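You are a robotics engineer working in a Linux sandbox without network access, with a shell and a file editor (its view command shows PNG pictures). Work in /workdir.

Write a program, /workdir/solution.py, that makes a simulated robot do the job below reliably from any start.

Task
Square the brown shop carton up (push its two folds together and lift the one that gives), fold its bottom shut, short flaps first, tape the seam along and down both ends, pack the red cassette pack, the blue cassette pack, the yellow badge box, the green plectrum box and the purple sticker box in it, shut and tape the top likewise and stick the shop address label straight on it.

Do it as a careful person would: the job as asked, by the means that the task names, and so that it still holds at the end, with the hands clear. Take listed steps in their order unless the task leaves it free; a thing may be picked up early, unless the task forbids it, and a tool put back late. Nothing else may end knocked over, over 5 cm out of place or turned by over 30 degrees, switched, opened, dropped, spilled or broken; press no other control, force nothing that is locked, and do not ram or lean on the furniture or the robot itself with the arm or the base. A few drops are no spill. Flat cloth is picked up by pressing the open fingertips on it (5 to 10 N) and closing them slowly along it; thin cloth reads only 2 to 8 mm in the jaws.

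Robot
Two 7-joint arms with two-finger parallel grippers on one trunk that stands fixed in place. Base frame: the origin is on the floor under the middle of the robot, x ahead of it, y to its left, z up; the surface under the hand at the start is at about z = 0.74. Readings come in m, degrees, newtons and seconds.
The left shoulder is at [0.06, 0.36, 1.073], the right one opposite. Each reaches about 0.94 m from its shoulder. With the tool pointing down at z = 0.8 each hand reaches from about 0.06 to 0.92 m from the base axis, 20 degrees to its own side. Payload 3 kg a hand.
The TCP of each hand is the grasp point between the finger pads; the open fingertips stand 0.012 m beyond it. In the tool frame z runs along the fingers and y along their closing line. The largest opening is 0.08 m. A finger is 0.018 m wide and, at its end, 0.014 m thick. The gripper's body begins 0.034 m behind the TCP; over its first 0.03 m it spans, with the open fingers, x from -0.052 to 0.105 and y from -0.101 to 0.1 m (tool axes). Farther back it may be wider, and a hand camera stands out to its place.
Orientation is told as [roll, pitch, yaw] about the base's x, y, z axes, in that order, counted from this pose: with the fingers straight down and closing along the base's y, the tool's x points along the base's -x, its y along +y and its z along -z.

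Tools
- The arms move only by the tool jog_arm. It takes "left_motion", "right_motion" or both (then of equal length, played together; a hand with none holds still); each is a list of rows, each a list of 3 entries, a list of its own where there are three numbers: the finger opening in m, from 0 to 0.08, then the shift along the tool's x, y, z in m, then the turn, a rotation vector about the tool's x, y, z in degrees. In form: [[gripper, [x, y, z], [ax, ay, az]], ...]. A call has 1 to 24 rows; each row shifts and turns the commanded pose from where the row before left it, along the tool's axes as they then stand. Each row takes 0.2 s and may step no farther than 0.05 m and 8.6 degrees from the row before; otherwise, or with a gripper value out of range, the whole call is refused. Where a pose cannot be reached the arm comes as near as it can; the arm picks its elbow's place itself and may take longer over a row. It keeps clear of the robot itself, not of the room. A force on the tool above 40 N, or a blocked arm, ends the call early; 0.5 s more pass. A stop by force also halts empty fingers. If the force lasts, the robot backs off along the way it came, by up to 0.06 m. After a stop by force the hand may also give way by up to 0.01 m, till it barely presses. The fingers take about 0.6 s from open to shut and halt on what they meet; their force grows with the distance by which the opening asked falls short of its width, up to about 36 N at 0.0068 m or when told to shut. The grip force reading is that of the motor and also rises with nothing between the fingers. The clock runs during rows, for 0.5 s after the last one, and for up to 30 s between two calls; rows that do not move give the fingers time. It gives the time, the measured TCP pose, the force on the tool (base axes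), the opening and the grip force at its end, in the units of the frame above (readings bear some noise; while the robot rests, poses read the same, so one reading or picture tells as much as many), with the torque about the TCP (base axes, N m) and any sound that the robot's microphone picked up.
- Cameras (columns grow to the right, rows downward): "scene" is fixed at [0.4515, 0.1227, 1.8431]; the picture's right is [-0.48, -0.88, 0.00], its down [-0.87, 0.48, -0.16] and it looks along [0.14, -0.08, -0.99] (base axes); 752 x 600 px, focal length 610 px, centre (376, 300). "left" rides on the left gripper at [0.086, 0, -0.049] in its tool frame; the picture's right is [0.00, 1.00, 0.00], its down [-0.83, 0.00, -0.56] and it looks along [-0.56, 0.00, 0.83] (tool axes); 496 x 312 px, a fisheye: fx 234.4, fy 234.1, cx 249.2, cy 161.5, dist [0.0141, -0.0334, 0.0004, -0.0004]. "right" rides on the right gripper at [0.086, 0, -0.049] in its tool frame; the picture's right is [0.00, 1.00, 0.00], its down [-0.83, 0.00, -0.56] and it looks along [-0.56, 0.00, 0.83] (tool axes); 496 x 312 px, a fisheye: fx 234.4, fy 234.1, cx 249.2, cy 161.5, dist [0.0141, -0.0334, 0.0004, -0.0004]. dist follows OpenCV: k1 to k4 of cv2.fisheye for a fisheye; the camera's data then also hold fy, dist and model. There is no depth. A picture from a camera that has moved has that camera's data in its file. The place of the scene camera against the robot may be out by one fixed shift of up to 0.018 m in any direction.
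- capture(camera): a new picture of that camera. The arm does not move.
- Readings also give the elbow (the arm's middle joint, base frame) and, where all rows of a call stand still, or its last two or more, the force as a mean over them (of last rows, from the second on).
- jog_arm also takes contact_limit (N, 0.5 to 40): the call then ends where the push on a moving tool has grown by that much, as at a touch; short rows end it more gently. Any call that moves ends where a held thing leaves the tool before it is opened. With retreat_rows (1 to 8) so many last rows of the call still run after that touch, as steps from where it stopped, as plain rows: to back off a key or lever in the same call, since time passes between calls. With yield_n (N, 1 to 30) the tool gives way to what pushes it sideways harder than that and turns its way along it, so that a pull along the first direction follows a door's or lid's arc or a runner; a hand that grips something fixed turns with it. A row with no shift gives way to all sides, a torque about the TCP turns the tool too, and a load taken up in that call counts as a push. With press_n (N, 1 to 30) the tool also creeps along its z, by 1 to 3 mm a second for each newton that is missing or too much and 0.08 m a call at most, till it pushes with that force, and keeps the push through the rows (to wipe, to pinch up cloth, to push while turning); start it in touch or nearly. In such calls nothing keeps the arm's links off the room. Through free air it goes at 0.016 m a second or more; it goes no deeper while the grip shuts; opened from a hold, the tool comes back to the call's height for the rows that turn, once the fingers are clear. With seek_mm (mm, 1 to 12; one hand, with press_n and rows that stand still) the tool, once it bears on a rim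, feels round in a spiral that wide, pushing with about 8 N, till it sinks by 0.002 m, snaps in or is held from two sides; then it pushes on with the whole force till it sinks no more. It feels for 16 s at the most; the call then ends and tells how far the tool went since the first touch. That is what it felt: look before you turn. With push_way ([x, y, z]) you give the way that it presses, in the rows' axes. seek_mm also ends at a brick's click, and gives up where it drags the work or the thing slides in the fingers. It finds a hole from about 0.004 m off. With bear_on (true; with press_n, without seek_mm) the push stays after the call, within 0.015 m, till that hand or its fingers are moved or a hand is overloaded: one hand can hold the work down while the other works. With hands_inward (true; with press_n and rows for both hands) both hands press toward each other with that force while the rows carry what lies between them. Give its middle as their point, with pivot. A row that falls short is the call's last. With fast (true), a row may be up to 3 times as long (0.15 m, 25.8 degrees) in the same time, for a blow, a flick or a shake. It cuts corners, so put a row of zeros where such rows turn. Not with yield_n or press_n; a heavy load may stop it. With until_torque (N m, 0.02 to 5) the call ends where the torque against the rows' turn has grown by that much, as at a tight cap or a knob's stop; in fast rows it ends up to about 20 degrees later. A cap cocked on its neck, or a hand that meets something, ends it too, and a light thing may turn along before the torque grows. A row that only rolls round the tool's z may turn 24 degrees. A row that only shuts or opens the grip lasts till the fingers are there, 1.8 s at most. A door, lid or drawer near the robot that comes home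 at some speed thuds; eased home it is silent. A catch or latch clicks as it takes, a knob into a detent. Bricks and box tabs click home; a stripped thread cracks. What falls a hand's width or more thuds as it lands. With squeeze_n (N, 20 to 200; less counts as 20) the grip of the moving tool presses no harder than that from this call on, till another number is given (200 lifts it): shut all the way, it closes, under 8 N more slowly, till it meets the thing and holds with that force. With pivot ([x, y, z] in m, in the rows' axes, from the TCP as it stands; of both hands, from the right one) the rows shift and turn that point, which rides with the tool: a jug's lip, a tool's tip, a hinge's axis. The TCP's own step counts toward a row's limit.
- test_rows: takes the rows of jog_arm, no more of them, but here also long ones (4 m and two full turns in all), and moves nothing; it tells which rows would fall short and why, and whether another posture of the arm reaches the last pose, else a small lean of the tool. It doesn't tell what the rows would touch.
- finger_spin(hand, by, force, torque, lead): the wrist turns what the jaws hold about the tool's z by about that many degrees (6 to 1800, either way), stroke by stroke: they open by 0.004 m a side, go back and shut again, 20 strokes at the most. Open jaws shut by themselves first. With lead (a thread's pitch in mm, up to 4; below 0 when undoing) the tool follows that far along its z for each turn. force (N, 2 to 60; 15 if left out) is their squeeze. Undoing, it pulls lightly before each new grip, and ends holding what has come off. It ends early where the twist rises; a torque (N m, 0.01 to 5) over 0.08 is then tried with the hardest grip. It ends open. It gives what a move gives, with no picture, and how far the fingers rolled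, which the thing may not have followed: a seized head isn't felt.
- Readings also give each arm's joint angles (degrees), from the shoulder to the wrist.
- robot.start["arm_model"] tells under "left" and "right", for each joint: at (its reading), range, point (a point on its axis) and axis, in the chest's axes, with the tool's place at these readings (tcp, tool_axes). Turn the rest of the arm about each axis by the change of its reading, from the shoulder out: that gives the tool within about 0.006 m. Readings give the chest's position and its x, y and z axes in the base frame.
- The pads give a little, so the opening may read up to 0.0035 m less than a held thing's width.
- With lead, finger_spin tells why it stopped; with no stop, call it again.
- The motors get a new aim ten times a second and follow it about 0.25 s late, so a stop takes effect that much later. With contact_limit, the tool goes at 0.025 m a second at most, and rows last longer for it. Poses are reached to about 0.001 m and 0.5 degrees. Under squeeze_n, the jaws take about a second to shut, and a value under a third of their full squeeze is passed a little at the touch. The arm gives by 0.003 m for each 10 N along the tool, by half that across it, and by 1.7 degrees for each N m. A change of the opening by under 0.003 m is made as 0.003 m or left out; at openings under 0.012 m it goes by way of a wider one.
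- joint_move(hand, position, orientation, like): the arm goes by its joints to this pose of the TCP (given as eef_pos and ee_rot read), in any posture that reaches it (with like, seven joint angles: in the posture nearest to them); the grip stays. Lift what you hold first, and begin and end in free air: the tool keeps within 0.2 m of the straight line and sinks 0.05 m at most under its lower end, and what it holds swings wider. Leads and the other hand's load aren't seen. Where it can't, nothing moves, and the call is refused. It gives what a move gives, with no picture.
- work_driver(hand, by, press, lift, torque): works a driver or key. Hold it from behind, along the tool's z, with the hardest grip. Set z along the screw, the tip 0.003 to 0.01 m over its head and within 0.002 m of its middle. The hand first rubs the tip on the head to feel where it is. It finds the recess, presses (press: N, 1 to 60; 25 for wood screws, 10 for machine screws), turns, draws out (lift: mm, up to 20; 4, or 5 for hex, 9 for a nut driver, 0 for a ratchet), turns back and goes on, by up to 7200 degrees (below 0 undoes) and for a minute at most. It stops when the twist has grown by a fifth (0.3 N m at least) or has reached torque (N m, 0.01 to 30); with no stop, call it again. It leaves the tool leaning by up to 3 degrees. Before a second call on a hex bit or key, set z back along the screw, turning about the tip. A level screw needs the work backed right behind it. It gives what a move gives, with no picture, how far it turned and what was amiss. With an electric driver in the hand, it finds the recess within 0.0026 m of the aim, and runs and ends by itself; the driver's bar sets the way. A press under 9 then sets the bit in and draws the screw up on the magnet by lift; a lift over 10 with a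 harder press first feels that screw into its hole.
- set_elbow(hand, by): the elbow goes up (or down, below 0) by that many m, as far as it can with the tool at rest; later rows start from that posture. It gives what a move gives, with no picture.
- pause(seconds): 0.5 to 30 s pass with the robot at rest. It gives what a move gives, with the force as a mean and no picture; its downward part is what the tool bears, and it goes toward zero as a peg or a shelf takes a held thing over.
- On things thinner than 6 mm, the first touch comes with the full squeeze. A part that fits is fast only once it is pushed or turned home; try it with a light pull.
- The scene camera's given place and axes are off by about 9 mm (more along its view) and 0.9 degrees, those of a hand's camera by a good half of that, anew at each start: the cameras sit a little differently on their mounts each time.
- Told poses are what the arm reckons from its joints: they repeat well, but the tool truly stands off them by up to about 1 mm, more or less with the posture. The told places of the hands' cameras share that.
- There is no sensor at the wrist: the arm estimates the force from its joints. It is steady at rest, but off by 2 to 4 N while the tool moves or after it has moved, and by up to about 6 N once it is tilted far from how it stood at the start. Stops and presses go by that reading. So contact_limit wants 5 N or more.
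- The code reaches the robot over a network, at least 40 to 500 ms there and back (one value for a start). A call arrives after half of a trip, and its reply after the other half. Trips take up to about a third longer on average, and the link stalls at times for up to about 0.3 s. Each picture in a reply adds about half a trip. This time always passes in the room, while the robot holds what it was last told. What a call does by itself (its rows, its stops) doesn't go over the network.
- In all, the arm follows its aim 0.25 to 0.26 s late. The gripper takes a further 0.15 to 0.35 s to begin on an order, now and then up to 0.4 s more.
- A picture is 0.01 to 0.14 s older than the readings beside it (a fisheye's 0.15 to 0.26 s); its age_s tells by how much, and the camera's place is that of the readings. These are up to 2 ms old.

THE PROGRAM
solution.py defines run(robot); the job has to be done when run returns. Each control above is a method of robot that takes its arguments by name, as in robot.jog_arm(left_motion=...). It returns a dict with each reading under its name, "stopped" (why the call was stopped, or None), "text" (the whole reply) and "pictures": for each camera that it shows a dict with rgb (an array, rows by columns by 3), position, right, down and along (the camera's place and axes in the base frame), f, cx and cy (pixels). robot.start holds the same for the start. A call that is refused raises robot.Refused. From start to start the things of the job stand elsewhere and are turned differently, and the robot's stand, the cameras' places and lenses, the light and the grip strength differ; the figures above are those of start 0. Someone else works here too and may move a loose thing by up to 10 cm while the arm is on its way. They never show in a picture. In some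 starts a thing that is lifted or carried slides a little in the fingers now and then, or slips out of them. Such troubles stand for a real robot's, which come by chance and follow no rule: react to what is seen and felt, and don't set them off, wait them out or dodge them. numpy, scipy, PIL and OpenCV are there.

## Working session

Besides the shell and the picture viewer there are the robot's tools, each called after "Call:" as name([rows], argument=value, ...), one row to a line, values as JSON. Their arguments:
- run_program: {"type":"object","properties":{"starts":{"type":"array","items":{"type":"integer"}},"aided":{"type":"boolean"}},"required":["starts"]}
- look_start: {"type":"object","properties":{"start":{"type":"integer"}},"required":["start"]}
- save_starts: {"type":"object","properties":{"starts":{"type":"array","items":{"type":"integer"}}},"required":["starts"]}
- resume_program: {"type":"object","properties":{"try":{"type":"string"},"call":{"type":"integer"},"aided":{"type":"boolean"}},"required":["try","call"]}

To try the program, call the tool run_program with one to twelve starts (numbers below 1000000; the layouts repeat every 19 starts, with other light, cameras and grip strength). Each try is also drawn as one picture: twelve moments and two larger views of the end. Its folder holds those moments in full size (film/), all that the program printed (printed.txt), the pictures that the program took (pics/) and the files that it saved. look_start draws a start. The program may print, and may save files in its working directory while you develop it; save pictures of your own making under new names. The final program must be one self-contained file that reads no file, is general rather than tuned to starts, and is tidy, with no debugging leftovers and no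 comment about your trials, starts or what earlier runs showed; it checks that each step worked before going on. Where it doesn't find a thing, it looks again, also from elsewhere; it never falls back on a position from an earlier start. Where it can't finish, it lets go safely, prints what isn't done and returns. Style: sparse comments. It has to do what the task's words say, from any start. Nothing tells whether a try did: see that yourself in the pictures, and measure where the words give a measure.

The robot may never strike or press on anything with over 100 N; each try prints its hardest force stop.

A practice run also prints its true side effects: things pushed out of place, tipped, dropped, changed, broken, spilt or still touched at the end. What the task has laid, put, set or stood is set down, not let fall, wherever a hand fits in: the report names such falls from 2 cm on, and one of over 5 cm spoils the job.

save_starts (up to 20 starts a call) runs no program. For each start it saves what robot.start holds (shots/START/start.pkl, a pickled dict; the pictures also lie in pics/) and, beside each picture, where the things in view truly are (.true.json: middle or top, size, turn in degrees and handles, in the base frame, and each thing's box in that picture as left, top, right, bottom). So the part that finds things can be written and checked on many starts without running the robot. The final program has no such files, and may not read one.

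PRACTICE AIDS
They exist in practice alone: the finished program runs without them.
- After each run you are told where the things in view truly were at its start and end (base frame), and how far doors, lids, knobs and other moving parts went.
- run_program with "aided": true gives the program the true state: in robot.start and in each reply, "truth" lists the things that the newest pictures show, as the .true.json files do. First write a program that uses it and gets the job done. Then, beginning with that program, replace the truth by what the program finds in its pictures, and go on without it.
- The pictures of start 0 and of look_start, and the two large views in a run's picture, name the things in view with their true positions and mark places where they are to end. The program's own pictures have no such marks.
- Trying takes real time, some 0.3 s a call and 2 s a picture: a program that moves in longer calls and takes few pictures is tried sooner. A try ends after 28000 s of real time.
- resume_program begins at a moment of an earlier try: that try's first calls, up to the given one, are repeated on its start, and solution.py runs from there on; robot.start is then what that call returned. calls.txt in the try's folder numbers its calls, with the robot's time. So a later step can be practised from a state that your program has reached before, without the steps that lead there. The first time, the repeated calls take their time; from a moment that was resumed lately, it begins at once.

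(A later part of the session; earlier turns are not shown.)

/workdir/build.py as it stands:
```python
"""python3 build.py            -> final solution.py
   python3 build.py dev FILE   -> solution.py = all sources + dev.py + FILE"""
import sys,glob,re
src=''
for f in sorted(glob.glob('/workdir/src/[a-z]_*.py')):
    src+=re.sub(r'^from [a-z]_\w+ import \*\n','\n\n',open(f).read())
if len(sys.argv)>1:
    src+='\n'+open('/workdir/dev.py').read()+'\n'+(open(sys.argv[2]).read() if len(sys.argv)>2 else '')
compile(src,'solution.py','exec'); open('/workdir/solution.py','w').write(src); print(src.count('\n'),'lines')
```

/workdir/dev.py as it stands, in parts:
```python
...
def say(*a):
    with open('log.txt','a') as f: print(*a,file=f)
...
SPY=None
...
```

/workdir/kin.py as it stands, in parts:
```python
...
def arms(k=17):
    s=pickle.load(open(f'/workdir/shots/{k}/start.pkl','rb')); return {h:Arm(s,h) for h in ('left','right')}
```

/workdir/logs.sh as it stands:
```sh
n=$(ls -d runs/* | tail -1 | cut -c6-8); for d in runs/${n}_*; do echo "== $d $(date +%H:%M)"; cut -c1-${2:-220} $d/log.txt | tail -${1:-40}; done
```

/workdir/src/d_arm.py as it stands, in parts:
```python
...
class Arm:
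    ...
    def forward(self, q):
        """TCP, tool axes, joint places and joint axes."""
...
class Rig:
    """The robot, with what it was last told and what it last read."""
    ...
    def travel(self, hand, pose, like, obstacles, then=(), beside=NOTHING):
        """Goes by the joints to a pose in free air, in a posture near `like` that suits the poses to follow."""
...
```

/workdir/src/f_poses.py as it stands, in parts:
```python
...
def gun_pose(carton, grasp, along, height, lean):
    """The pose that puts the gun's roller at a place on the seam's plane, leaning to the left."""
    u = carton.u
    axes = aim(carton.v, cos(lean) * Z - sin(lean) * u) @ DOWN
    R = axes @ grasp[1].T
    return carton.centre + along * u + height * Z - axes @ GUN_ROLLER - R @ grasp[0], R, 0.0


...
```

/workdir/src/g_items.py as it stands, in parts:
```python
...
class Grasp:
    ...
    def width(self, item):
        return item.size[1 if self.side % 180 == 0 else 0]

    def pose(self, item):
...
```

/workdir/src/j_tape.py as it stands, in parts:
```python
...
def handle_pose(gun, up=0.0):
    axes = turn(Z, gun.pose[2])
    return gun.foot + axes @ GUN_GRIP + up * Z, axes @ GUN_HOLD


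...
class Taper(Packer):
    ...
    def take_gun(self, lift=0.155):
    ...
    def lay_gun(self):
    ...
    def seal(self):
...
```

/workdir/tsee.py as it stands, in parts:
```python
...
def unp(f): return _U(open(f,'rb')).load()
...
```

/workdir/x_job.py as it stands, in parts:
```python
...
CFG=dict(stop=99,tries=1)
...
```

View /workdir/runs/107_start1/film/11_1234s.png

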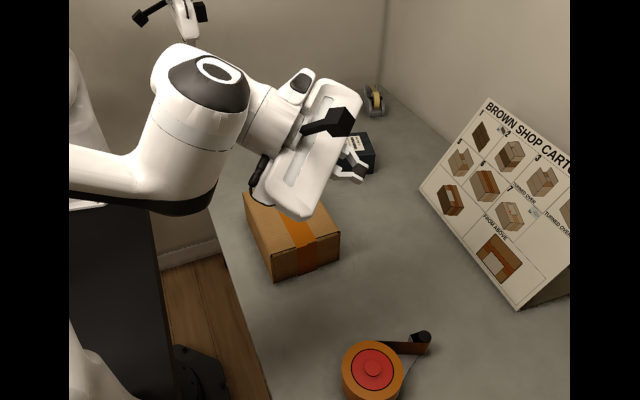

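```bash
cd /workdir; python3 - <<'E'
import sys; sys.path.insert(0,'/workdir')
from tsee import *
import glob
d=unp('/workdir/runs/107_start1/p0532.pkl')
for k,v in d['T'].items():
    if 'gun' in k or 'label' in k: print(k,v)
E
cat src/i_flaps.py
```

```text
red tape gun {'name': 'red tape gun', 'centre': [0.641, -0.458, 0.769], 'size': [0.307, 0.125, 0.058], 'yaw': 4.0, 'tilt': 0, 'foot_top_z': [0.74, 0.798], 'handles': [[0.549, -0.481, 0.769]]}
shop address label {'name': 'shop address label', 'centre': [0.738, 0.177, 0.815], 'size': [0.076, 0.114, 0.0], 'yaw': -106.0, 'tilt': 0, 'foot_top_z': [0.814, 0.816]}
from h_carton import *
# ---------------------------------------------------------------- flaps and packing

# The hands' roll and opening while they fold the near long flap over the short ones.
NEAR_FLAP = ((42, 0.066), (48, 0.054), (54, 0.043), (58, 0.033), (60, 0.024), (60, 0.016))
# Where the TCP lets each item go: along, across and above the carton's middle, roll, pitch, camera's side.
SEATS = {
    "red": (0.059, 0, 0.027, 15, 0, -1),
    "blue": (-0.059, 0, 0.029, -15, 0, -1),
    "yellow": (0, 0.019, 0.001, 0, 5, -1),
    "green": (0, 0.019, 0.016, 0, 0, -1),
    "purple": (0, -0.024, 0.002, 0, 5, 1),
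}


def seat_pose(carton, colour, up=0.0):
    along, across, height, roll, pitch, camera = SEATS[colour]
    along -= np.sign(along) * min(0.008, up / 4)
    R = aim(-Z, camera * carton.v)
    R = turn(carton.v, -roll) @ turn(R[:, 1], pitch) @ R
    return carton.centre + along * carton.u + across * carton.v + (height + up) * Z, R


class Packer(Folder):
    """Works the flaps and fills the carton."""

    def see_flaps(self, expected, posture="down"):
        """Looks at the standing carton after its upper flaps were worked."""
        before = replace(self.carton, pose=self.carton.pose.copy())
        self.carton.flaps[:] = expected
        unsure = {"bottom" if self.carton.roll == UPTURNED else "top": 25}
        return self.see_carton(posture=posture, guesses=[self.carton, before], **unsure)

    def leave_short_flap(self, hand):
        rig, carton = self.rig, self.carton
        rig.move(hand, [straddle_pose(carton, hand, 92, opening, 60) for opening in (0.022, 0.028, 0.034)], dwell=2)
        rig.move(hand, straddle_pose(carton, hand, 92, 0.034, 60, lift=0.008), step=0.005)
        rig.move(hand, straddle_pose(carton, hand, 92, 0.034, 60, lift=0.008, back=0.07), step=0.01)

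    def leave_seam(self):
        p, R = self.rig.told["left"]
        self.rig.move("left", [(p + 0.02 * Z, R, 0.04), (p + 0.04 * Z, R, 0.07), (p + 0.1 * Z, R, 0.08)], step=0.005)

    def fold_flaps(self):
        """Folds the short flaps, then the long ones, which stay low enough to keep the short ones down."""
        rig, carton = self.rig, self.carton
        start = min(*carton.flaps[:2], 5) - 5
        above = {h: lifted(straddle_pose(carton, h, start, lift=0.05), 0.12) for h in HANDS}
        self.bring_both([above, *(pair(straddle_pose, carton, *args) for args in ([start], [92], [92, 0.016, 60]))], "inward")
        rig.both([pair(straddle_pose, carton, start, lift=lift) for lift in (0.05, 0.004)], step=0.02)
        rig.both([pair(straddle_pose, carton, angle) for angle in np.linspace(start, 92, 19)], step=0.006, dwell=2)
        for roll, opening in NEAR_FLAP:
            rig.both([pair(straddle_pose, carton, 92, opening, roll)], deg=3, dwell=2)
        carton.flaps[:2] = 90
        self.leave_short_flap("left")
        rig.shift("left", 0.12 * Z - 0.03 * carton.u)
        p, R, opening = seam_pose(carton, 0, -0.1, 0.3, 0.01)
        self.travel("left", (p + 0.1 * Z, R, opening), "down", then=[seam_pose(carton, a, -0.02, 0.3) for a in (0, 94)],
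                    beside=rig.shape("right"))
        rig.move("left", [lifted(seam_pose(carton, 0, -0.02, 0.3, 0.02), up) for up in (0.05, 0)], step=0.02)
        rig.move("left", [seam_pose(carton, a, -0.02, 0.3) for a in np.linspace(0, 60, 13)], step=0.006, dwell=2)
        self.leave_short_flap("right")
        rig.move("left", [seam_pose(carton, a, -0.02, 0.3) for a in np.linspace(60, 94, 8)], step=0.006, dwell=2)
        rig.pause(2)
        self.leave_seam()
        rig.shift("right", 0.08 * carton.u + 0.15 * Z)
        self.see_flaps([89, 89, 42, 42])

    def shut(self):
        for _ in range(3):
            flaps = self.carton.flaps
            shorts_in = min(flaps[:2]) > 40
            if shorts_in and min(flaps[2:]) > 28:
                return
            if max(flaps[2:]) > (28 if shorts_in else 3):
                self.bend_flaps(True, -1, -max(flaps[2:]), 25, 5)
                self.see_flaps([*flaps[:2], -5, -5])
            if min(flaps[2:]) < -14 or min(flaps[:2]) < -35:
                self.raise_flaps()
            self.fold_flaps()
        raise Setback("the flaps do not stay folded")

    def fold_end(self):
        self.see_flaps(self.carton.flaps)
        self.shut()

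    def bend_flaps(self, long, side, start, most, end):
        """Pushes two opposite flaps from leaning out by `start` to `most`, and eases off to `end`."""
        rig, carton = self.rig, self.carton

        def at(angle, **options):
            return pair(flap_pose, carton, long, angle, side, **options)

        off = 0.008 if side < 0 else 0.0
        self.bring_both([apart(carton, at(start, off=off, up=0.11), 0.06), at(start), at(most), at(end, up=0.13)], "down")
        rig.both([at(start, off=off, up=0.11), at(start, off=off)], step=0.015)
        rig.both([at(angle) for angle in np.linspace(start, most, 20)], step=0.01, dwell=3)
        above = at(end, off=0.005, up=0.13)
        rig.both([at(angle) for angle in np.linspace(most, end, 7)] + [above, apart(carton, above, 0.06)], step=0.015)

    def spread_flaps(self):
        """Bends the top flaps outward, so that a hand can reach into the carton."""
        for _ in range(3):
            flaps = self.carton.flaps.copy()
            if max(flaps[:2]) < -55 and max(flaps[2:]) < -45:
                return
            if max(flaps[:2]) >= -55:
                self.bend_flaps(False, -1, -max(flaps[:2]), 125, 60)
            if max(flaps[2:]) >= -45:
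                self.bend_flaps(True, -1, -max(flaps[2:]), 110, 45)
            self.see_flaps([-66, -66, -57, -57])
        raise Setback("the top flaps do not stay spread")

    def raise_flaps(self):
        flaps = self.carton.flaps.copy()
        if min(flaps[2:]) < -14:
            self.bend_flaps(True, 1, 23 - min(flaps[2:]), -13, 30)
        if min(flaps[:2]) < -35:
            self.bend_flaps(False, 1, 22 - min(flaps[:2]), -2, 30)
        self.see_flaps([-20, -20, -5, -5])

    def holds(self, colour, views):
        """Whether the item is seen inside the carton."""
        carton, size = self.carton, ITEMS[colour][1]
        places = [p - carton.centre for view in views for p in blobs(view, colour, TABLE + 0.06, 0.5 * size[0] * size[1])]
        return any(abs(p @ carton.u) < 0.11 and abs(p @ carton.v) < 0.08 for p in places)

    def pack(self, colour):
        rig = self.rig
        if colour not in self.items:
            return
        for _ in range(3):
            if self.loosest(colour) != colour:
                self.make_way(colour)
            grasp = self.pick(colour)
            if grasp.fits_carton:
                break
            self.set_down(self.parking_spot())
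        else:
            raise Setback(f"no grip on the {ITEMS[colour][0]} fits into the carton")
        hand = grasp.hand
        for _ in range(3):
            before = self.carton.centre
            self.carry(seat_pose(self.carton, colour, 0.21), seat_pose(self.carton, colour))
            rig.pause(0.5)
            self.fit_carton([self.view(hand)], [self.carton], np.r_[np.zeros(5), [2] * 4])
            if norm(self.carton.centre - before) < 0.015:
                break
        rig.move(hand, seat_pose(self.carton, colour, 0.115), step=0.02)
        self.check_hold()
        rig.move(hand, [seat_pose(self.carton, colour, up) for up in (0.032, 0)], step=0.01, contact_limit=8)
        if rig.pose(hand)[0][2] > seat_pose(self.carton, colour, 0.018)[0][2]:
            raise Setback(f"the {ITEMS[colour][0]} does not go into the carton")
        self.let_go(0.006)
        rig.move(hand, seat_pose(self.carton, colour, 0.1), step=0.015)
        rig.move(hand, (seat_pose(self.carton, colour, 0.21)[0], aim(-Z, SEATS[colour][5] * self.carton.v), 0.08), dwell=2)
        view = self.view(hand)
        if not self.holds(colour, [view]):
            self.refind(colour, [view])
            raise Setback(f"the {ITEMS[colour][0]} is not in the carton")
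        del self.items[colour]
```

```bash
cd /workdir; cat src/h_carton.py
```

```text
from g_items import *
# ---------------------------------------------------------------- squaring and turning the carton

# How far the fingers push past the folds at each angle: hard until the carton gives, then lightly.
OPENING_ARC = ((2, 0.011), (5, 0.011), (10, 0.007), (16, 0.005), (24, 0.003), (35, 0.003), (45, 0.002),
               (55, 0.002), (60, 0.002), (65, 0.001), (70, 0.001), (75, 0.001), (80, 0.001), (84, 0.001))


def low_part(boxes):
    return boxes[corners(boxes).reshape(len(boxes), 8, 3)[..., 2].min(1) < TABLE + 0.1]


def sheet(carton):
    return placed(block((-0.19, 0.19), (-0.129, 0.129), (0, 0.012)), at_height(carton.pose, TABLE), turn(Z, carton.pose[2]))


def between(a, b, t):
    return a.moved(*(a.pose + t * (b.pose - a.pose))[:3])


class Folder(Handler):
    """Squares the carton up, turns it over and works its flaps."""

    def __init__(self, robot):
        super().__init__(robot)
        self.flat_place = None
        self.slide = 0.0

    def standing_things(self):
        return self.obstacles("carton", *ITEMS)[2:]

    def plan(self):
        """Chooses where to work: within both arms' reach, on the table, and clear of the feeder."""
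        feeder, gun = self.fixtures()[2:], replace(self.gun, shape=GUN_BODY).boxes()
        options = []

        def crowding(shape):
            return 0.8 * (gap(shape, gun) < 0.012) - 120 * min(gap(shape, feeder), 0.02)

        for yaw in (-90, -97, -83):
            room = low_part(work_room(vec(0, 0, yaw)))
            for x, y in itertools.product(np.arange(0.44, 0.57, 0.015), np.arange(-0.14, -0.01, 0.02)):
                place, stretch = vec(x, y, yaw), norm(vec(x, y) - self.rig.arms["left"].points[1, :2])
                if x > self.edge + 0.1 + abs(yaw + 90) * 0.002 and stretch < 0.66:
                    shape = placed(room, at_height(place, 0), np.eye(3))
                    cost = norm((place - (0.49, -0.06, -90)) / (0.04, 0.06, 4)) + 60 * max(0, stretch - 0.63)
                    options.append((cost + crowding(shape), place, shape))
        best = None
        for cost, place, shape in sorted(options, key=lambda option: option[0])[:12]:
            for slide in (0.143, 0.07, 0.0):
                flat = flat_carton(*lying_place(place) - np.r_[(slide - 0.08) * heading(place[2])[:2], 0])
                squaring = low_part(squaring_room(flat, slide))
                room = np.concatenate([shape, squaring])
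                in_the_way = sum(gap(room, item.boxes()) < 0.012 for item in self.items.values())
                total = cost + crowding(squaring) + 0.4 * in_the_way
                if best is None or total < best[0]:
                    best = total, place, flat, slide, room
        if best is None:
            raise Setback("there is no room to work on the carton")
        _, self.place, self.flat_place, self.slide, self.keep_free = best

    def drag_way(self):
        """Stops for the flat carton on its way to its place, clear of gun and feeder, and the room it sweeps."""
        fixed, start, goal = self.standing_things(), self.carton, self.flat_place
        best = None
        shifts = sorted(itertools.product((0, -0.04, 0.04, -0.08), (0, -0.05, 0.05)), key=norm)
        for shift, share in itertools.product(shifts, (0.5, 0.0, 1.0)):
            via = between(start, goal, 0.5)
            via = between(start, goal, share).moved(*(via.pose[:2] + shift), between(start, goal, share).pose[2])
            if via.pose[0] < self.edge + 0.07:
                continue
            way = [between(a, b, t) for a, b in ((start, via), (via, goal)) for t in np.linspace(0, 1, 7)[1:]]
            room = np.concatenate([sheet(c) for c in way])
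            clear = min(gap(room, fixed), gap(sheet(start), fixed), 0.015) - 0.02 * norm(shift) - 0.001 * (share != 0.5)
            if best is None or clear > best[0]:
                best = clear, way, room
        return best[1:]

    def clear_room(self):
        """Sets aside the items that stand where the carton or the hands will be, or too close to them."""
        def astray(colour):
            item = self.items[colour]
            if gap(item.boxes(), self.keep_free) < 0.006:
                return True
            return not self.ready_to_pack(colour, item) and not any(self.grasps(item, self.packing_obstacles(colour)))

        working = self.keep_free
        if self.carton.pose[3] < 20:
            self.keep_free = np.concatenate([working, self.drag_way()[1]])
        try:
            for _ in range(10):
                colour = next(filter(astray, self.items), None)
                if colour:
                    self.make_way(colour)
        finally:
            self.keep_free = working

    def see_flat_carton(self):
        """Looks from above the folds; gives the views."""
        above = apart(self.carton, pair(drag_pose, self.carton, 0.25), 0.06)
        self.bring_both([above, pair(drag_pose, self.carton), pair(drag_pose, self.flat_place)], "down")
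        self.rig.pause(0.5)
        views = [self.view(h) for h in HANDS]
        self.fit_carton(views, [self.carton], np.zeros(9))
        return views

    def drag(self):
        """Slides the flat carton to its place with the fingertips on top of it."""
        rig = self.rig
        for _ in range(4):
            self.clear_room()
            before = self.carton
            self.update_items(self.see_flat_carton())
            if norm((self.carton.pose - self.flat_place.pose)[:3] / (0.008, 0.008, 2.5)) < 1:
                return
            way, room = self.drag_way()
            if norm(self.carton.centre - before.centre) > 0.01 or any(gap(room, t.boxes()) < 0.003 for t in self.items.values()):
                continue
            rig.both([pair(drag_pose, self.carton, up) for up in (0.1, 0.03)])
            rig.both([pair(drag_pose, self.carton, 0.008)], step=0.006, dwell=1)
            rest = [rig.force(h)[2] for h in HANDS]
            for up in (0.002, 0.0005, -0.001):
                rig.both([pair(drag_pose, self.carton, up)], step=0.002, dwell=2)
                if min(rig.force(h)[2] - before for h, before in zip(HANDS, rest)) > 7:
                    break
            rig.both([pair(drag_pose, c, up) for c in way], step=0.012, deg=3, dwell=1)
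            self.carton = way[-1]
            rig.both([pair(drag_pose, self.carton, up) for up in (0.02, 0.12)])
        raise Setback("the flat carton is not at its place")

    def update_items(self, views):
        """Follows items that somebody has moved."""
        for colour, item in self.items.items():
            shape = item.boxes()
            good, bad, _ = Cover(views, shape, colour, 0.02).counts(shape)
            if bad > 0.5 * good + 20:
                self.items[colour] = self.find_item(colour, views) or item

    def see_carton(self, hands=HANDS, posture="down", guesses=None, corner=2, bottom=2, top=2):
        """Looks at the squared carton; the numbers say how unsure its corners and flaps are, in degrees."""
        if len(hands) == 1:
            self.travel(hands[0], look_pose(self.carton, hands[0], posture), posture)
        else:
            self.bring_both([pair(look_pose, self.carton, posture)], posture)
        self.rig.pause(0.5)
        views = [self.view(h) for h in hands]
        slack = np.r_[corner, [0 if self.carton.sealed else bottom] * 4, [top] * 4]
        try:
            self.fit_carton(views, guesses or [self.carton], slack)
        except Setback:
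            rolls = [replace(self.carton, roll=roll) for roll in range(4)] if self.carton.roll or len(self.items) == len(ITEMS) else []
            self.fit_carton(views, rolls or [self.carton], np.r_[15, 25 * (slack[1:] > 0)])
        return views

    def open_up(self):
        """Pushes the folds together, lifts the right one, and bends the corners past square."""
        rig, carton, level = self.rig, self.carton, {h: 0.0 for h in HANDS}

        def folds(angle, overlap, up=0.0):
            return {h: fold_pose(carton, h, angle, overlap, self.slide, level[h] + up) for h in HANDS}

        p, R, _ = folds(84, 0)["left"]
        away = [(p - 0.015 * carton.u + 0.01 * Z, R), (p - 0.14 * carton.u + 0.16 * Z, R)]
        for h, last in (("left", away), ("right", [folds(134, 0)["right"], folds(87, 0)["right"], lifted(folds(87, -0.05)["right"], 0.06)])):
            self.travel(h, folds(2, -0.008, 0.1)[h], "down", then=[folds(a, 0)[h] for a in (2, 24, 45, 65, 84)] + last)
        rig.both([folds(2, -0.008, 0.02)], step=0.02)
        rig.both([folds(2, -0.008, 0.003)], step=0.004)
        level = self.feel_table(folds(2, -0.008))
        rig.both([folds(2, -0.008), folds(*OPENING_ARC[0])], step=0.004, dwell=1)
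        self.carton = carton.opened(60, self.slide)
        rig.both([folds(*point) for point in OPENING_ARC[1:]], step=0.008, deg=4)
        rig.move("right", folds(87, 0, -0.004)["right"], step=0.003)
        rig.move("left", away, step=0.015)
        self.bend_corners(87)

    def feel_table(self, poses):
        """How much higher than expected each hand finds the table."""
        rig, level = self.rig, {}
        before = {h: rig.force(h)[2] for h in HANDS}
        for depth in (0.002, 0.004, 0.006):
            lower = {h: (at_height(poses[h][0], TABLE + 0.012 - depth), *poses[h][1:]) for h in HANDS if h not in level}
            rig.go(step=0.001, dwell=2, **lower)
            for h in HANDS:
                if h not in level and (abs(rig.force(h)[2] - before[h]) > 4 or depth > 0.005):
                    level[h] = rig.pose(h)[0][2] - TABLE - 0.0122
            if len(level) == 2:
                return level

    def bend_corners(self, start):
        """Bends the corners well past square, twice, and eases them back to it."""
        def sweep(a, b, up):
            angles = np.linspace(a, b, int(abs(b - a) / 4) + 2)
            self.rig.move("right", [fold_pose(self.carton, "right", angle, up=up) for angle in angles], step=0.012, dwell=4)

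        for begin, end in ((start, 95), (95, 87)):
            sweep(begin, 134, -0.002)
            sweep(134, end, -0.001)
        self.rig.shift("right", 0.02 * Z + 0.004 * self.carton.u, step=0.005)
        self.rig.shift("right", 0.05 * self.carton.u + 0.04 * Z, step=0.015)
        self.carton = self.carton.opened(88)

    def square(self):
        if self.carton.pose[3] < 20:
            self.drag()
            self.open_up()
        for allowed in (4, 6, 9, 12):
            self.see_carton(corner=30)
            angle = self.carton.pose[3]
            if abs(angle - 90) < allowed:
                return
            if angle < 20:
                raise Setback("the carton has fallen flat again")
            start = fold_pose(self.carton, "right", angle, -0.008, up=-0.002)
            then = [start, *(fold_pose(self.carton, "right", a) for a in (90, 134))]
            self.rig.shift("left", 0.05 * Z - 0.06 * self.carton.u)
            self.travel("right", (start[0] + 0.05 * Z + 0.02 * self.carton.u, *start[1:]), "down", then=then)
            self.rig.move("right", start, step=0.01)
            self.bend_corners(angle)
        raise Setback("the carton does not stay square")

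    def true_up(self):
        """Pushes the sharp corners of the upturned carton together."""
        rig, carton = self.rig, self.carton
        start = carton.pose[3]
        sharp = np.sign(90 - start)

        def at(angle, off):
            return pair(shear_pose, carton, angle, sharp, off)

        rig.both([{h: lifted(pose, up) for h, pose in at(start, 0.05).items()} for up in (0.08, 0)], deg=7)
        rig.both([at(start, off) for off in (0.012, -0.001)], step=0.006, dwell=1)
        rig.both([at(angle, -0.002) for angle in np.linspace(start, 90 + 2 * sharp, 9)], step=0.003, dwell=2)
        rig.both([at(90, 0), at(90, 0.04)], step=0.006)
        carton.pose[3] = 90
        rig.both([pair(look_pose, carton, "inward")], step=0.03, deg=6)
        self.see_carton(posture="inward", corner=10)

    def flip(self, quarter):
        """Pinches the end walls and gives the carton a quarter turn (or none) just off the table."""
        rig, carton = self.rig, self.carton
        roll = (carton.roll + quarter) % 4
        goal = lying_place(self.place) if roll % 2 else self.place

        def at(t, **options):
            return pair(flip_pose, carton, goal, quarter, t, **options)

        rig.both([at(0, off=0.05, up=0.08), at(0, off=0.03)], deg=7)
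        rig.both([at(0)], step=0.004, dwell=2)
        up = 0.006 if quarter else 0.0005
        after = replace(carton.moved(*goal), roll=roll)
        try:
            rig.both([at(0, up=0.7 * up), *(at(t, up=up) for t in np.linspace(0, 1, 19)), at(1, up=0.001)],
                     step=0.012, deg=5.1, dwell=2)
            self.carton = after
        finally:
            rig.both([apart(after, rig.told, 0.035)], step=0.008)
        rig.both([pair(look_pose, after, "inward")], step=0.03, deg=6)
        self.see_carton(posture="inward", guesses=[after, replace(after, roll=carton.roll)], corner=6, bottom=4, top=4)

    def turn_to(self, roll):
        """Turns the carton until it stands that way up at its place, with its corners square."""
        guesses = [replace(self.carton, roll=(self.carton.roll + k) % 4) for k in (0, 1, -1)]
        self.see_carton(posture="inward", guesses=guesses, corner=6)
        pushes = 0
        for _ in range(12):
            skew = 0 if self.carton.sealed else 90 - self.carton.pose[3]
            if self.carton.roll == LYING and skew > 12:
                self.square()
                self.see_carton(posture="inward")
            elif self.carton.roll != roll:
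                self.flip(1 if self.carton.roll < roll else -1)
            elif abs(skew) > 5 + 2 * pushes:
                self.true_up()
                pushes += 1
            elif norm((self.carton.pose[:3] - self.place) / (0.018, 0.018, 6)) > 1:
                self.flip(0)
            else:
                return
        raise Setback("the carton keeps slipping from the fingers")
```

```bash
cd /workdir; cat > cfg.py <<'E'
def gunin(j,tag):
    j.rig.robot.capture(camera='scene'); p,R=j.rig.pose('right'); t=SPY.T['red tape gun']
    c=R.T@(np.array(t['centre'])-p)*1e3; h=R.T@(np.array(t['handles'][0])-p)*1e3
    say(f"   {tag} n{SPY.n} c{c.round()} h{h.round()} w{j.rig.width('right')*1e3:.1f} f{j.rig.reading['right_grip_force']:.0f} g{(R.T@-Z).round(2)} z{p[2]:.2f}",'' if 'red tape gun' in SPY.seen else '?')
def h14(j):
    sw=Rig.swing
    def sw2(s,hand,way,pose):
        if not(hand=='right' and j.gun_grasp): return sw(s,hand,way,pose)
        for q in way:
            sw(s,hand,[q],pose if q is way[-1] else s.arms[hand].forward(q)[:2]); gunin(j,'leg')
    Rig.swing=sw2
    try:
        if not CFG.get('done'):
            CFG['done']=1
            j.take_gun(); gunin(j,'taken')
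            for i in range(3):
                ready = gun_pose(j.carton, j.gun_grasp, 0.2, 0.12, 8)
                j.travel("right", ready[:2], "gun")
                j.travel("right", handle_pose(j.gun_rest, 0.155), "down", then=[handle_pose(j.gun_rest)])
            j.lay_gun()
        j.seal()
    finally: Rig.swing=sw
CFG.update(stop=99,tries=3,hook={14:h14})
E
python3 build.py dev x_job.py
```

```text
2533 lines
```

Call:
resume_program(try="106_start1", call=528, aided=true)

```text
start 1: the program ran to its end; ended at 1414 s after 223 calls; force stops 0; side effects: none; picture: runs/108_start1/film.png
truly, at the start (base frame, m): brown shop carton middle [0.45, -0.009, 0.742], turned -59.0 degrees; red cassette pack middle [0.579, 0.213, 0.775], turned -7.0 degrees; brown shop carton inside top [0.414, -0.031, 0.823], turned -59.0 degrees; blue cassette pack middle [0.419, 0.218, 0.775], turned 87.0 degrees; yellow badge box middle [0.735, -0.008, 0.757], turned -152.0 degrees; green plectrum box middle [0.434, 0.377, 0.753], turned 168.0 degrees; purple sticker box middle [0.787, -0.199, 0.755], turned -92.0 degrees; shop address label middle [0.738, 0.177, 0.815], turned -106.0 degrees; brown shop carton right wall middle [0.548, -0.172, 0.745], turned to 2.0 degrees (shut 90.0, open 0.0); brown shop carton back wall middle [0.533, -0.146, 0.751], turned to 178.0 degrees (shut 90.0, open 0.0); brown shop carton right bottom flap middle [0.475, -0.216, 0.745], turned to -0.0 degrees (shut 90.0, open 0.0); brown shop carton right top flap middle [0.621, -0.128, 0.745], turned to -0.0 degrees (shut 90.0, open 0.0); brown shop carton back bottom flap middle [0.456, -0.192, 0.751], turned to 0.0 degrees (shut 90.0, open 0.0); brown shop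 carton back top flap middle [0.609, -0.1, 0.751], turned to 0.0 degrees (shut 90.0, open 0.0); red tape gun middle [0.641, -0.46, 0.769], turned 3.0 degrees; brown shop carton front bottom flap middle [0.374, -0.055, 0.742], turned to 0.0 degrees (shut 90.0, open 0.0)
truly, at the end (base frame, m): brown shop carton middle [0.567, -0.06, 0.79], turned -93.0 degrees; red cassette pack middle [0.481, -0.135, 0.782], turned -3.0 degrees; blue cassette pack middle [0.485, 0.016, 0.782], turned -1.0 degrees; green plectrum box middle [0.518, -0.061, 0.79], turned 176.0 degrees; shop address label middle [0.738, 0.177, 0.815], turned -106.0 degrees; red tape gun middle [0.534, -0.459, 0.789], turned 61.0 degrees; brown shop carton left top flap middle [0.489, 0.013, 0.835], turned to 88.4 degrees (shut 90.0, open 0.0); brown shop carton left wall middle [0.49, 0.053, 0.79], turned to 88.0 degrees (shut 90.0, open 0.0); brown shop carton right top flap middle [0.48, -0.13, 0.835], turned to 88.4 degrees (shut 90.0, open 0.0); brown shop carton back top flap middle [0.43, -0.059, 0.869], turned to 40.7 degrees (shut 90.0, open 0.0); brown shop carton right wall middle [0.48, -0.17, 0.79], turned to 88.0 degrees (shut 90.0, open 0.0); brown shop carton front top flap middle [0.54, -0.058, 0.869], turned to 41.2 degrees (shut 90.0, open 0.0)
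truly, parts that move: brown shop carton right wall turns from 90 (shut) to 0 (open) degrees: 2 at the start, 2 to 88 on the way, 88 at the end; brown shop carton back wall turns from 90 (shut) to 0 (open) degrees: 178 at the start, 92 to 178 on the way, 92 at the end; brown shop carton right bottom flap turns from 90 (shut) to 0 (open) degrees: -0 at the start, -0 to 89.7 on the way, 89.7 at the end; brown shop carton right top flap turns from 90 (shut) to 0 (open) degrees: -0 at the start, -0 to 88.4 on the way, 88.4 at the end; brown shop carton back bottom flap turns from 90 (shut) to 0 (open) degrees: 0 at the start, 0 to 90 on the way, 90 at the end; brown shop carton back top flap turns from 90 (shut) to 0 (open) degrees: 0 at the start, 0 to 40.7 on the way, 40.7 at the end; brown shop carton front bottom flap turns from 90 (shut) to 0 (open) degrees: 0 at the start, 0 to 0 on the way, 0 at the end; brown shop carton left top flap turns from 90 (shut) to 0 (open) degrees: 88.4 at the start, 88.4 to 88.4 on the way, 88.4 at the end
```

```bash
cd /workdir; ./logs.sh 100 200
```

```text
== runs/108_start1 17:46
[14] tape its top n528 t1071 cpu0
  find_gun n532 red:0,-0,0
  take_gun n537 
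   taken n538 c[-32.  18.  10.] h[ 57.   1. -19.] w21.9 f31 g[ 0.31 -0.    0.95] z0.92 
   leg n540 c[-32.  18.  10.] h[ 57.   1. -19.] w21.9 f31 g[ 0.16 -0.05  0.99] z1.05 
   leg n542 c[-31.  18.  10.] h[ 58.   1. -19.] w21.9 f31 g[0. 0. 1.] z1.12 
   leg n544 c[-32.  18.   9.] h[ 57.  -0. -20.] w21.9 f31 g[-0.17  0.63  0.76] z1.14 
   leg n546 c[-32.  17.   9.] h[ 57.  -0. -19.] w21.9 f31 g[-0.72  0.58  0.37] z1.15 
   leg n548 c[-30.  17.   9.] h[ 58.  -1. -19.] w21.9 f31 g[-0.94 -0.13  0.3 ] z1.09 
   leg n550 c[-33.  17.  10.] h[ 57.  -0. -18.] w21.9 f31 g[-0.73  0.58  0.37] z1.15 
   leg n552 c[-32.  17.  10.] h[ 57.  -0. -19.] w21.9 f31 g[-0.17  0.63  0.76] z1.13 
   leg n554 c[-31.  17.  10.] h[ 57.   1. -19.] w21.9 f31 g[-0.  0.  1.] z1.12 
   leg n556 c[-31.  18.  10.] h[ 57.   1. -19.] w21.9 f31 g[ 0.17 -0.09  0.98] z1.05 
   leg n558 c[-32.  19.  11.] h[ 57.   1. -19.] w21.9 f31 g[0.31 0.   0.95] z0.92 
   leg n560 c[-32.  18.  10.] h[ 57.   0. -19.] w21.9 f31 g[ 0.18 -0.1   0.98] z1.05 
   leg n562 c[-32.  18.  10.] h[ 57.   1. -19.] w21.9 f31 g[-0.   -0.01  1.  ] z1.12 
   leg n564 c[-32.  17.   9.] h[ 57.   0. -19.] w21.9 f31 g[-0.17  0.63  0.76] z1.14 
   leg n566 c[-32.  17.  11.] h[ 57.  -1. -19.] w21.9 f31 g[-0.72  0.58  0.37] z1.15 
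   leg n568 c[-31.  18.  10.] h[ 58.  -0. -19.] w21.9 f31 g[-0.94 -0.13  0.31] z1.09 
   leg n570 c[-32.  16.   9.] h[ 57.  -0. -20.] w21.9 f31 g[-0.73  0.58  0.37] z1.15 
   leg n572 c[-32.  17.  10.] h[ 57.   1. -19.] w21.9 f31 g[-0.17  0.63  0.76] z1.14 
   leg n574 c[-32.  18.  10.] h[ 57.   0. -19.] w21.9 f32 g[-0.  0.  1.] z1.12 
   leg n576 c[-32.  18.   9.] h[ 56.   0. -19.] w21.9 f32 g[ 0.17 -0.09  0.98] z1.05 
   leg n578 c[-32.  18.  11.] h[ 57.   1. -18.] w21.9 f31 g[0.31 0.   0.95] z0.92 
   leg n580 c[-32.  18.  11.] h[ 57.   0. -18.] w21.9 f31 g[ 0.17 -0.1   0.98] z1.05 
   leg n582 c[-32.  18.  10.] h[ 57.   1. -19.] w21.9 f31 g[0. 0. 1.] z1.12 
   leg n584 c[-32.  18.  10.] h[ 56.   0. -19.] w21.9 f31 g[-0.16  0.63  0.76] z1.14 
   leg n586 c[-32.  17.  10.] h[ 57.   0. -19.] w21.9 f31 g[-0.72  0.58  0.38] z1.15 
   leg n588 c[-31.  17.  10.] h[ 58.  -0. -19.] w21.9 f31 g[-0.94 -0.13  0.31] z1.09 
   leg n590 c[-32.  17.  10.] h[ 58.  -0. -19.] w21.9 f31 g[-0.73  0.58  0.37] z1.15 
   leg n592 c[-33.  18.  10.] h[ 57.   1. -19.] w21.9 f31 g[-0.17  0.63  0.76] z1.14 
   leg n594 c[-31.  18.  10.] h[ 57.   1. -19.] w21.9 f31 g[-0.01 -0.    1.  ] z1.12 
   leg n596 c[-32.  18.  10.] h[ 57.   1. -19.] w21.9 f30 g[ 0.17 -0.09  0.98] z1.05 
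   leg n598 c[-32.  18.  10.] h[ 57.   1. -19.] w21.9 f31 g[ 0.31 -0.    0.95] z0.92 
  lay_gun n602 
  find_gun n606 red:1,-0,0
  take_gun n611 
   leg n613 c[-32.  18.  11.] h[ 58.   1. -18.] w21.9 f31 g[ 0.17 -0.06  0.98] z1.05 
   leg n615 c[-32.  18.  10.] h[ 57.   1. -19.] w21.9 f31 g[0. 0. 1.] z1.12 
   leg n617 c[-32.  17.  10.] h[ 57.  -0. -19.] w21.9 f31 g[-0.16  0.63  0.76] z1.14 
   STOP 618 stopped (right hand): the held thing left the tool; the commanded pose is now the measured one
   .618 gap361 y0.47 R 494 -383 1150 F-2,0,5 q7,-39,-1,158,-89,41,-31 
  !! n618 Setback('stopped (right hand): the held thing left the tool; the commanded pose is now the measured one') seal:2169>tape:2149>travel:1008>travel:951>sw2:10>swing:964
  find_gun n625 red tape gun:-
  find_gun n628 red tape gun:-
  find_gun n631 red tape gun:-
  find_gun n634 red tape gun:-
  find_gun n638 red tape gun:-
  find_gun n643 red tape gun:-
  find_gun n648 red tape gun:-
  find_gun n653 red tape gun:-
  find_gun n657 red tape gun:-
  find_gun n660 red tape gun:-
  !! recover n660 Setback('a thing is nowhere in view') recover:2380>put_gun_away:2063>search:1093
  find_gun n664 red tape gun:-
  find_gun n667 red tape gun:-
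  find_gun n670 red tape gun:-
  find_gun n673 red tape gun:-
  find_gun n676 red tape gun:-
  find_gun n680 red tape gun:-
  find_gun n685 red tape gun:-
  find_gun n689 red tape gun:-
  find_gun n694 red tape gun:-
  find_gun n698 red tape gun:-
  find_gun n701 red tape gun:-
  !! n701 Setback('a thing is nowhere in view') seal:2169>tape:2145>g:2474>take_gun:2009>search:1093
  fit n708 m0.98 r0 0.485 -0.059 -92.8 w88 90 90 90 90 137 85 40 41 | err -1,-0,0,0.3 88 b 90? 90? 90? 90? t 88 88 41 41
  find_gun n712 red tape gun:-
  find_gun n716 red tape gun:-
  find_gun n719 red tape gun:-
  find_gun n722 red tape gun:-
  find_gun n725 red tape gun:-
  find_gun n729 red tape gun:-
  find_gun n734 red tape gun:-
  find_gun n739 red tape gun:-
  find_gun n744 red tape gun:-
  find_gun n748 red tape gun:-
  find_gun n751 red tape gun:-
  !! n751 Setback('a thing is nowhere in view') seal:2169>tape:2145>g:2474>take_gun:2009>search:1093
```

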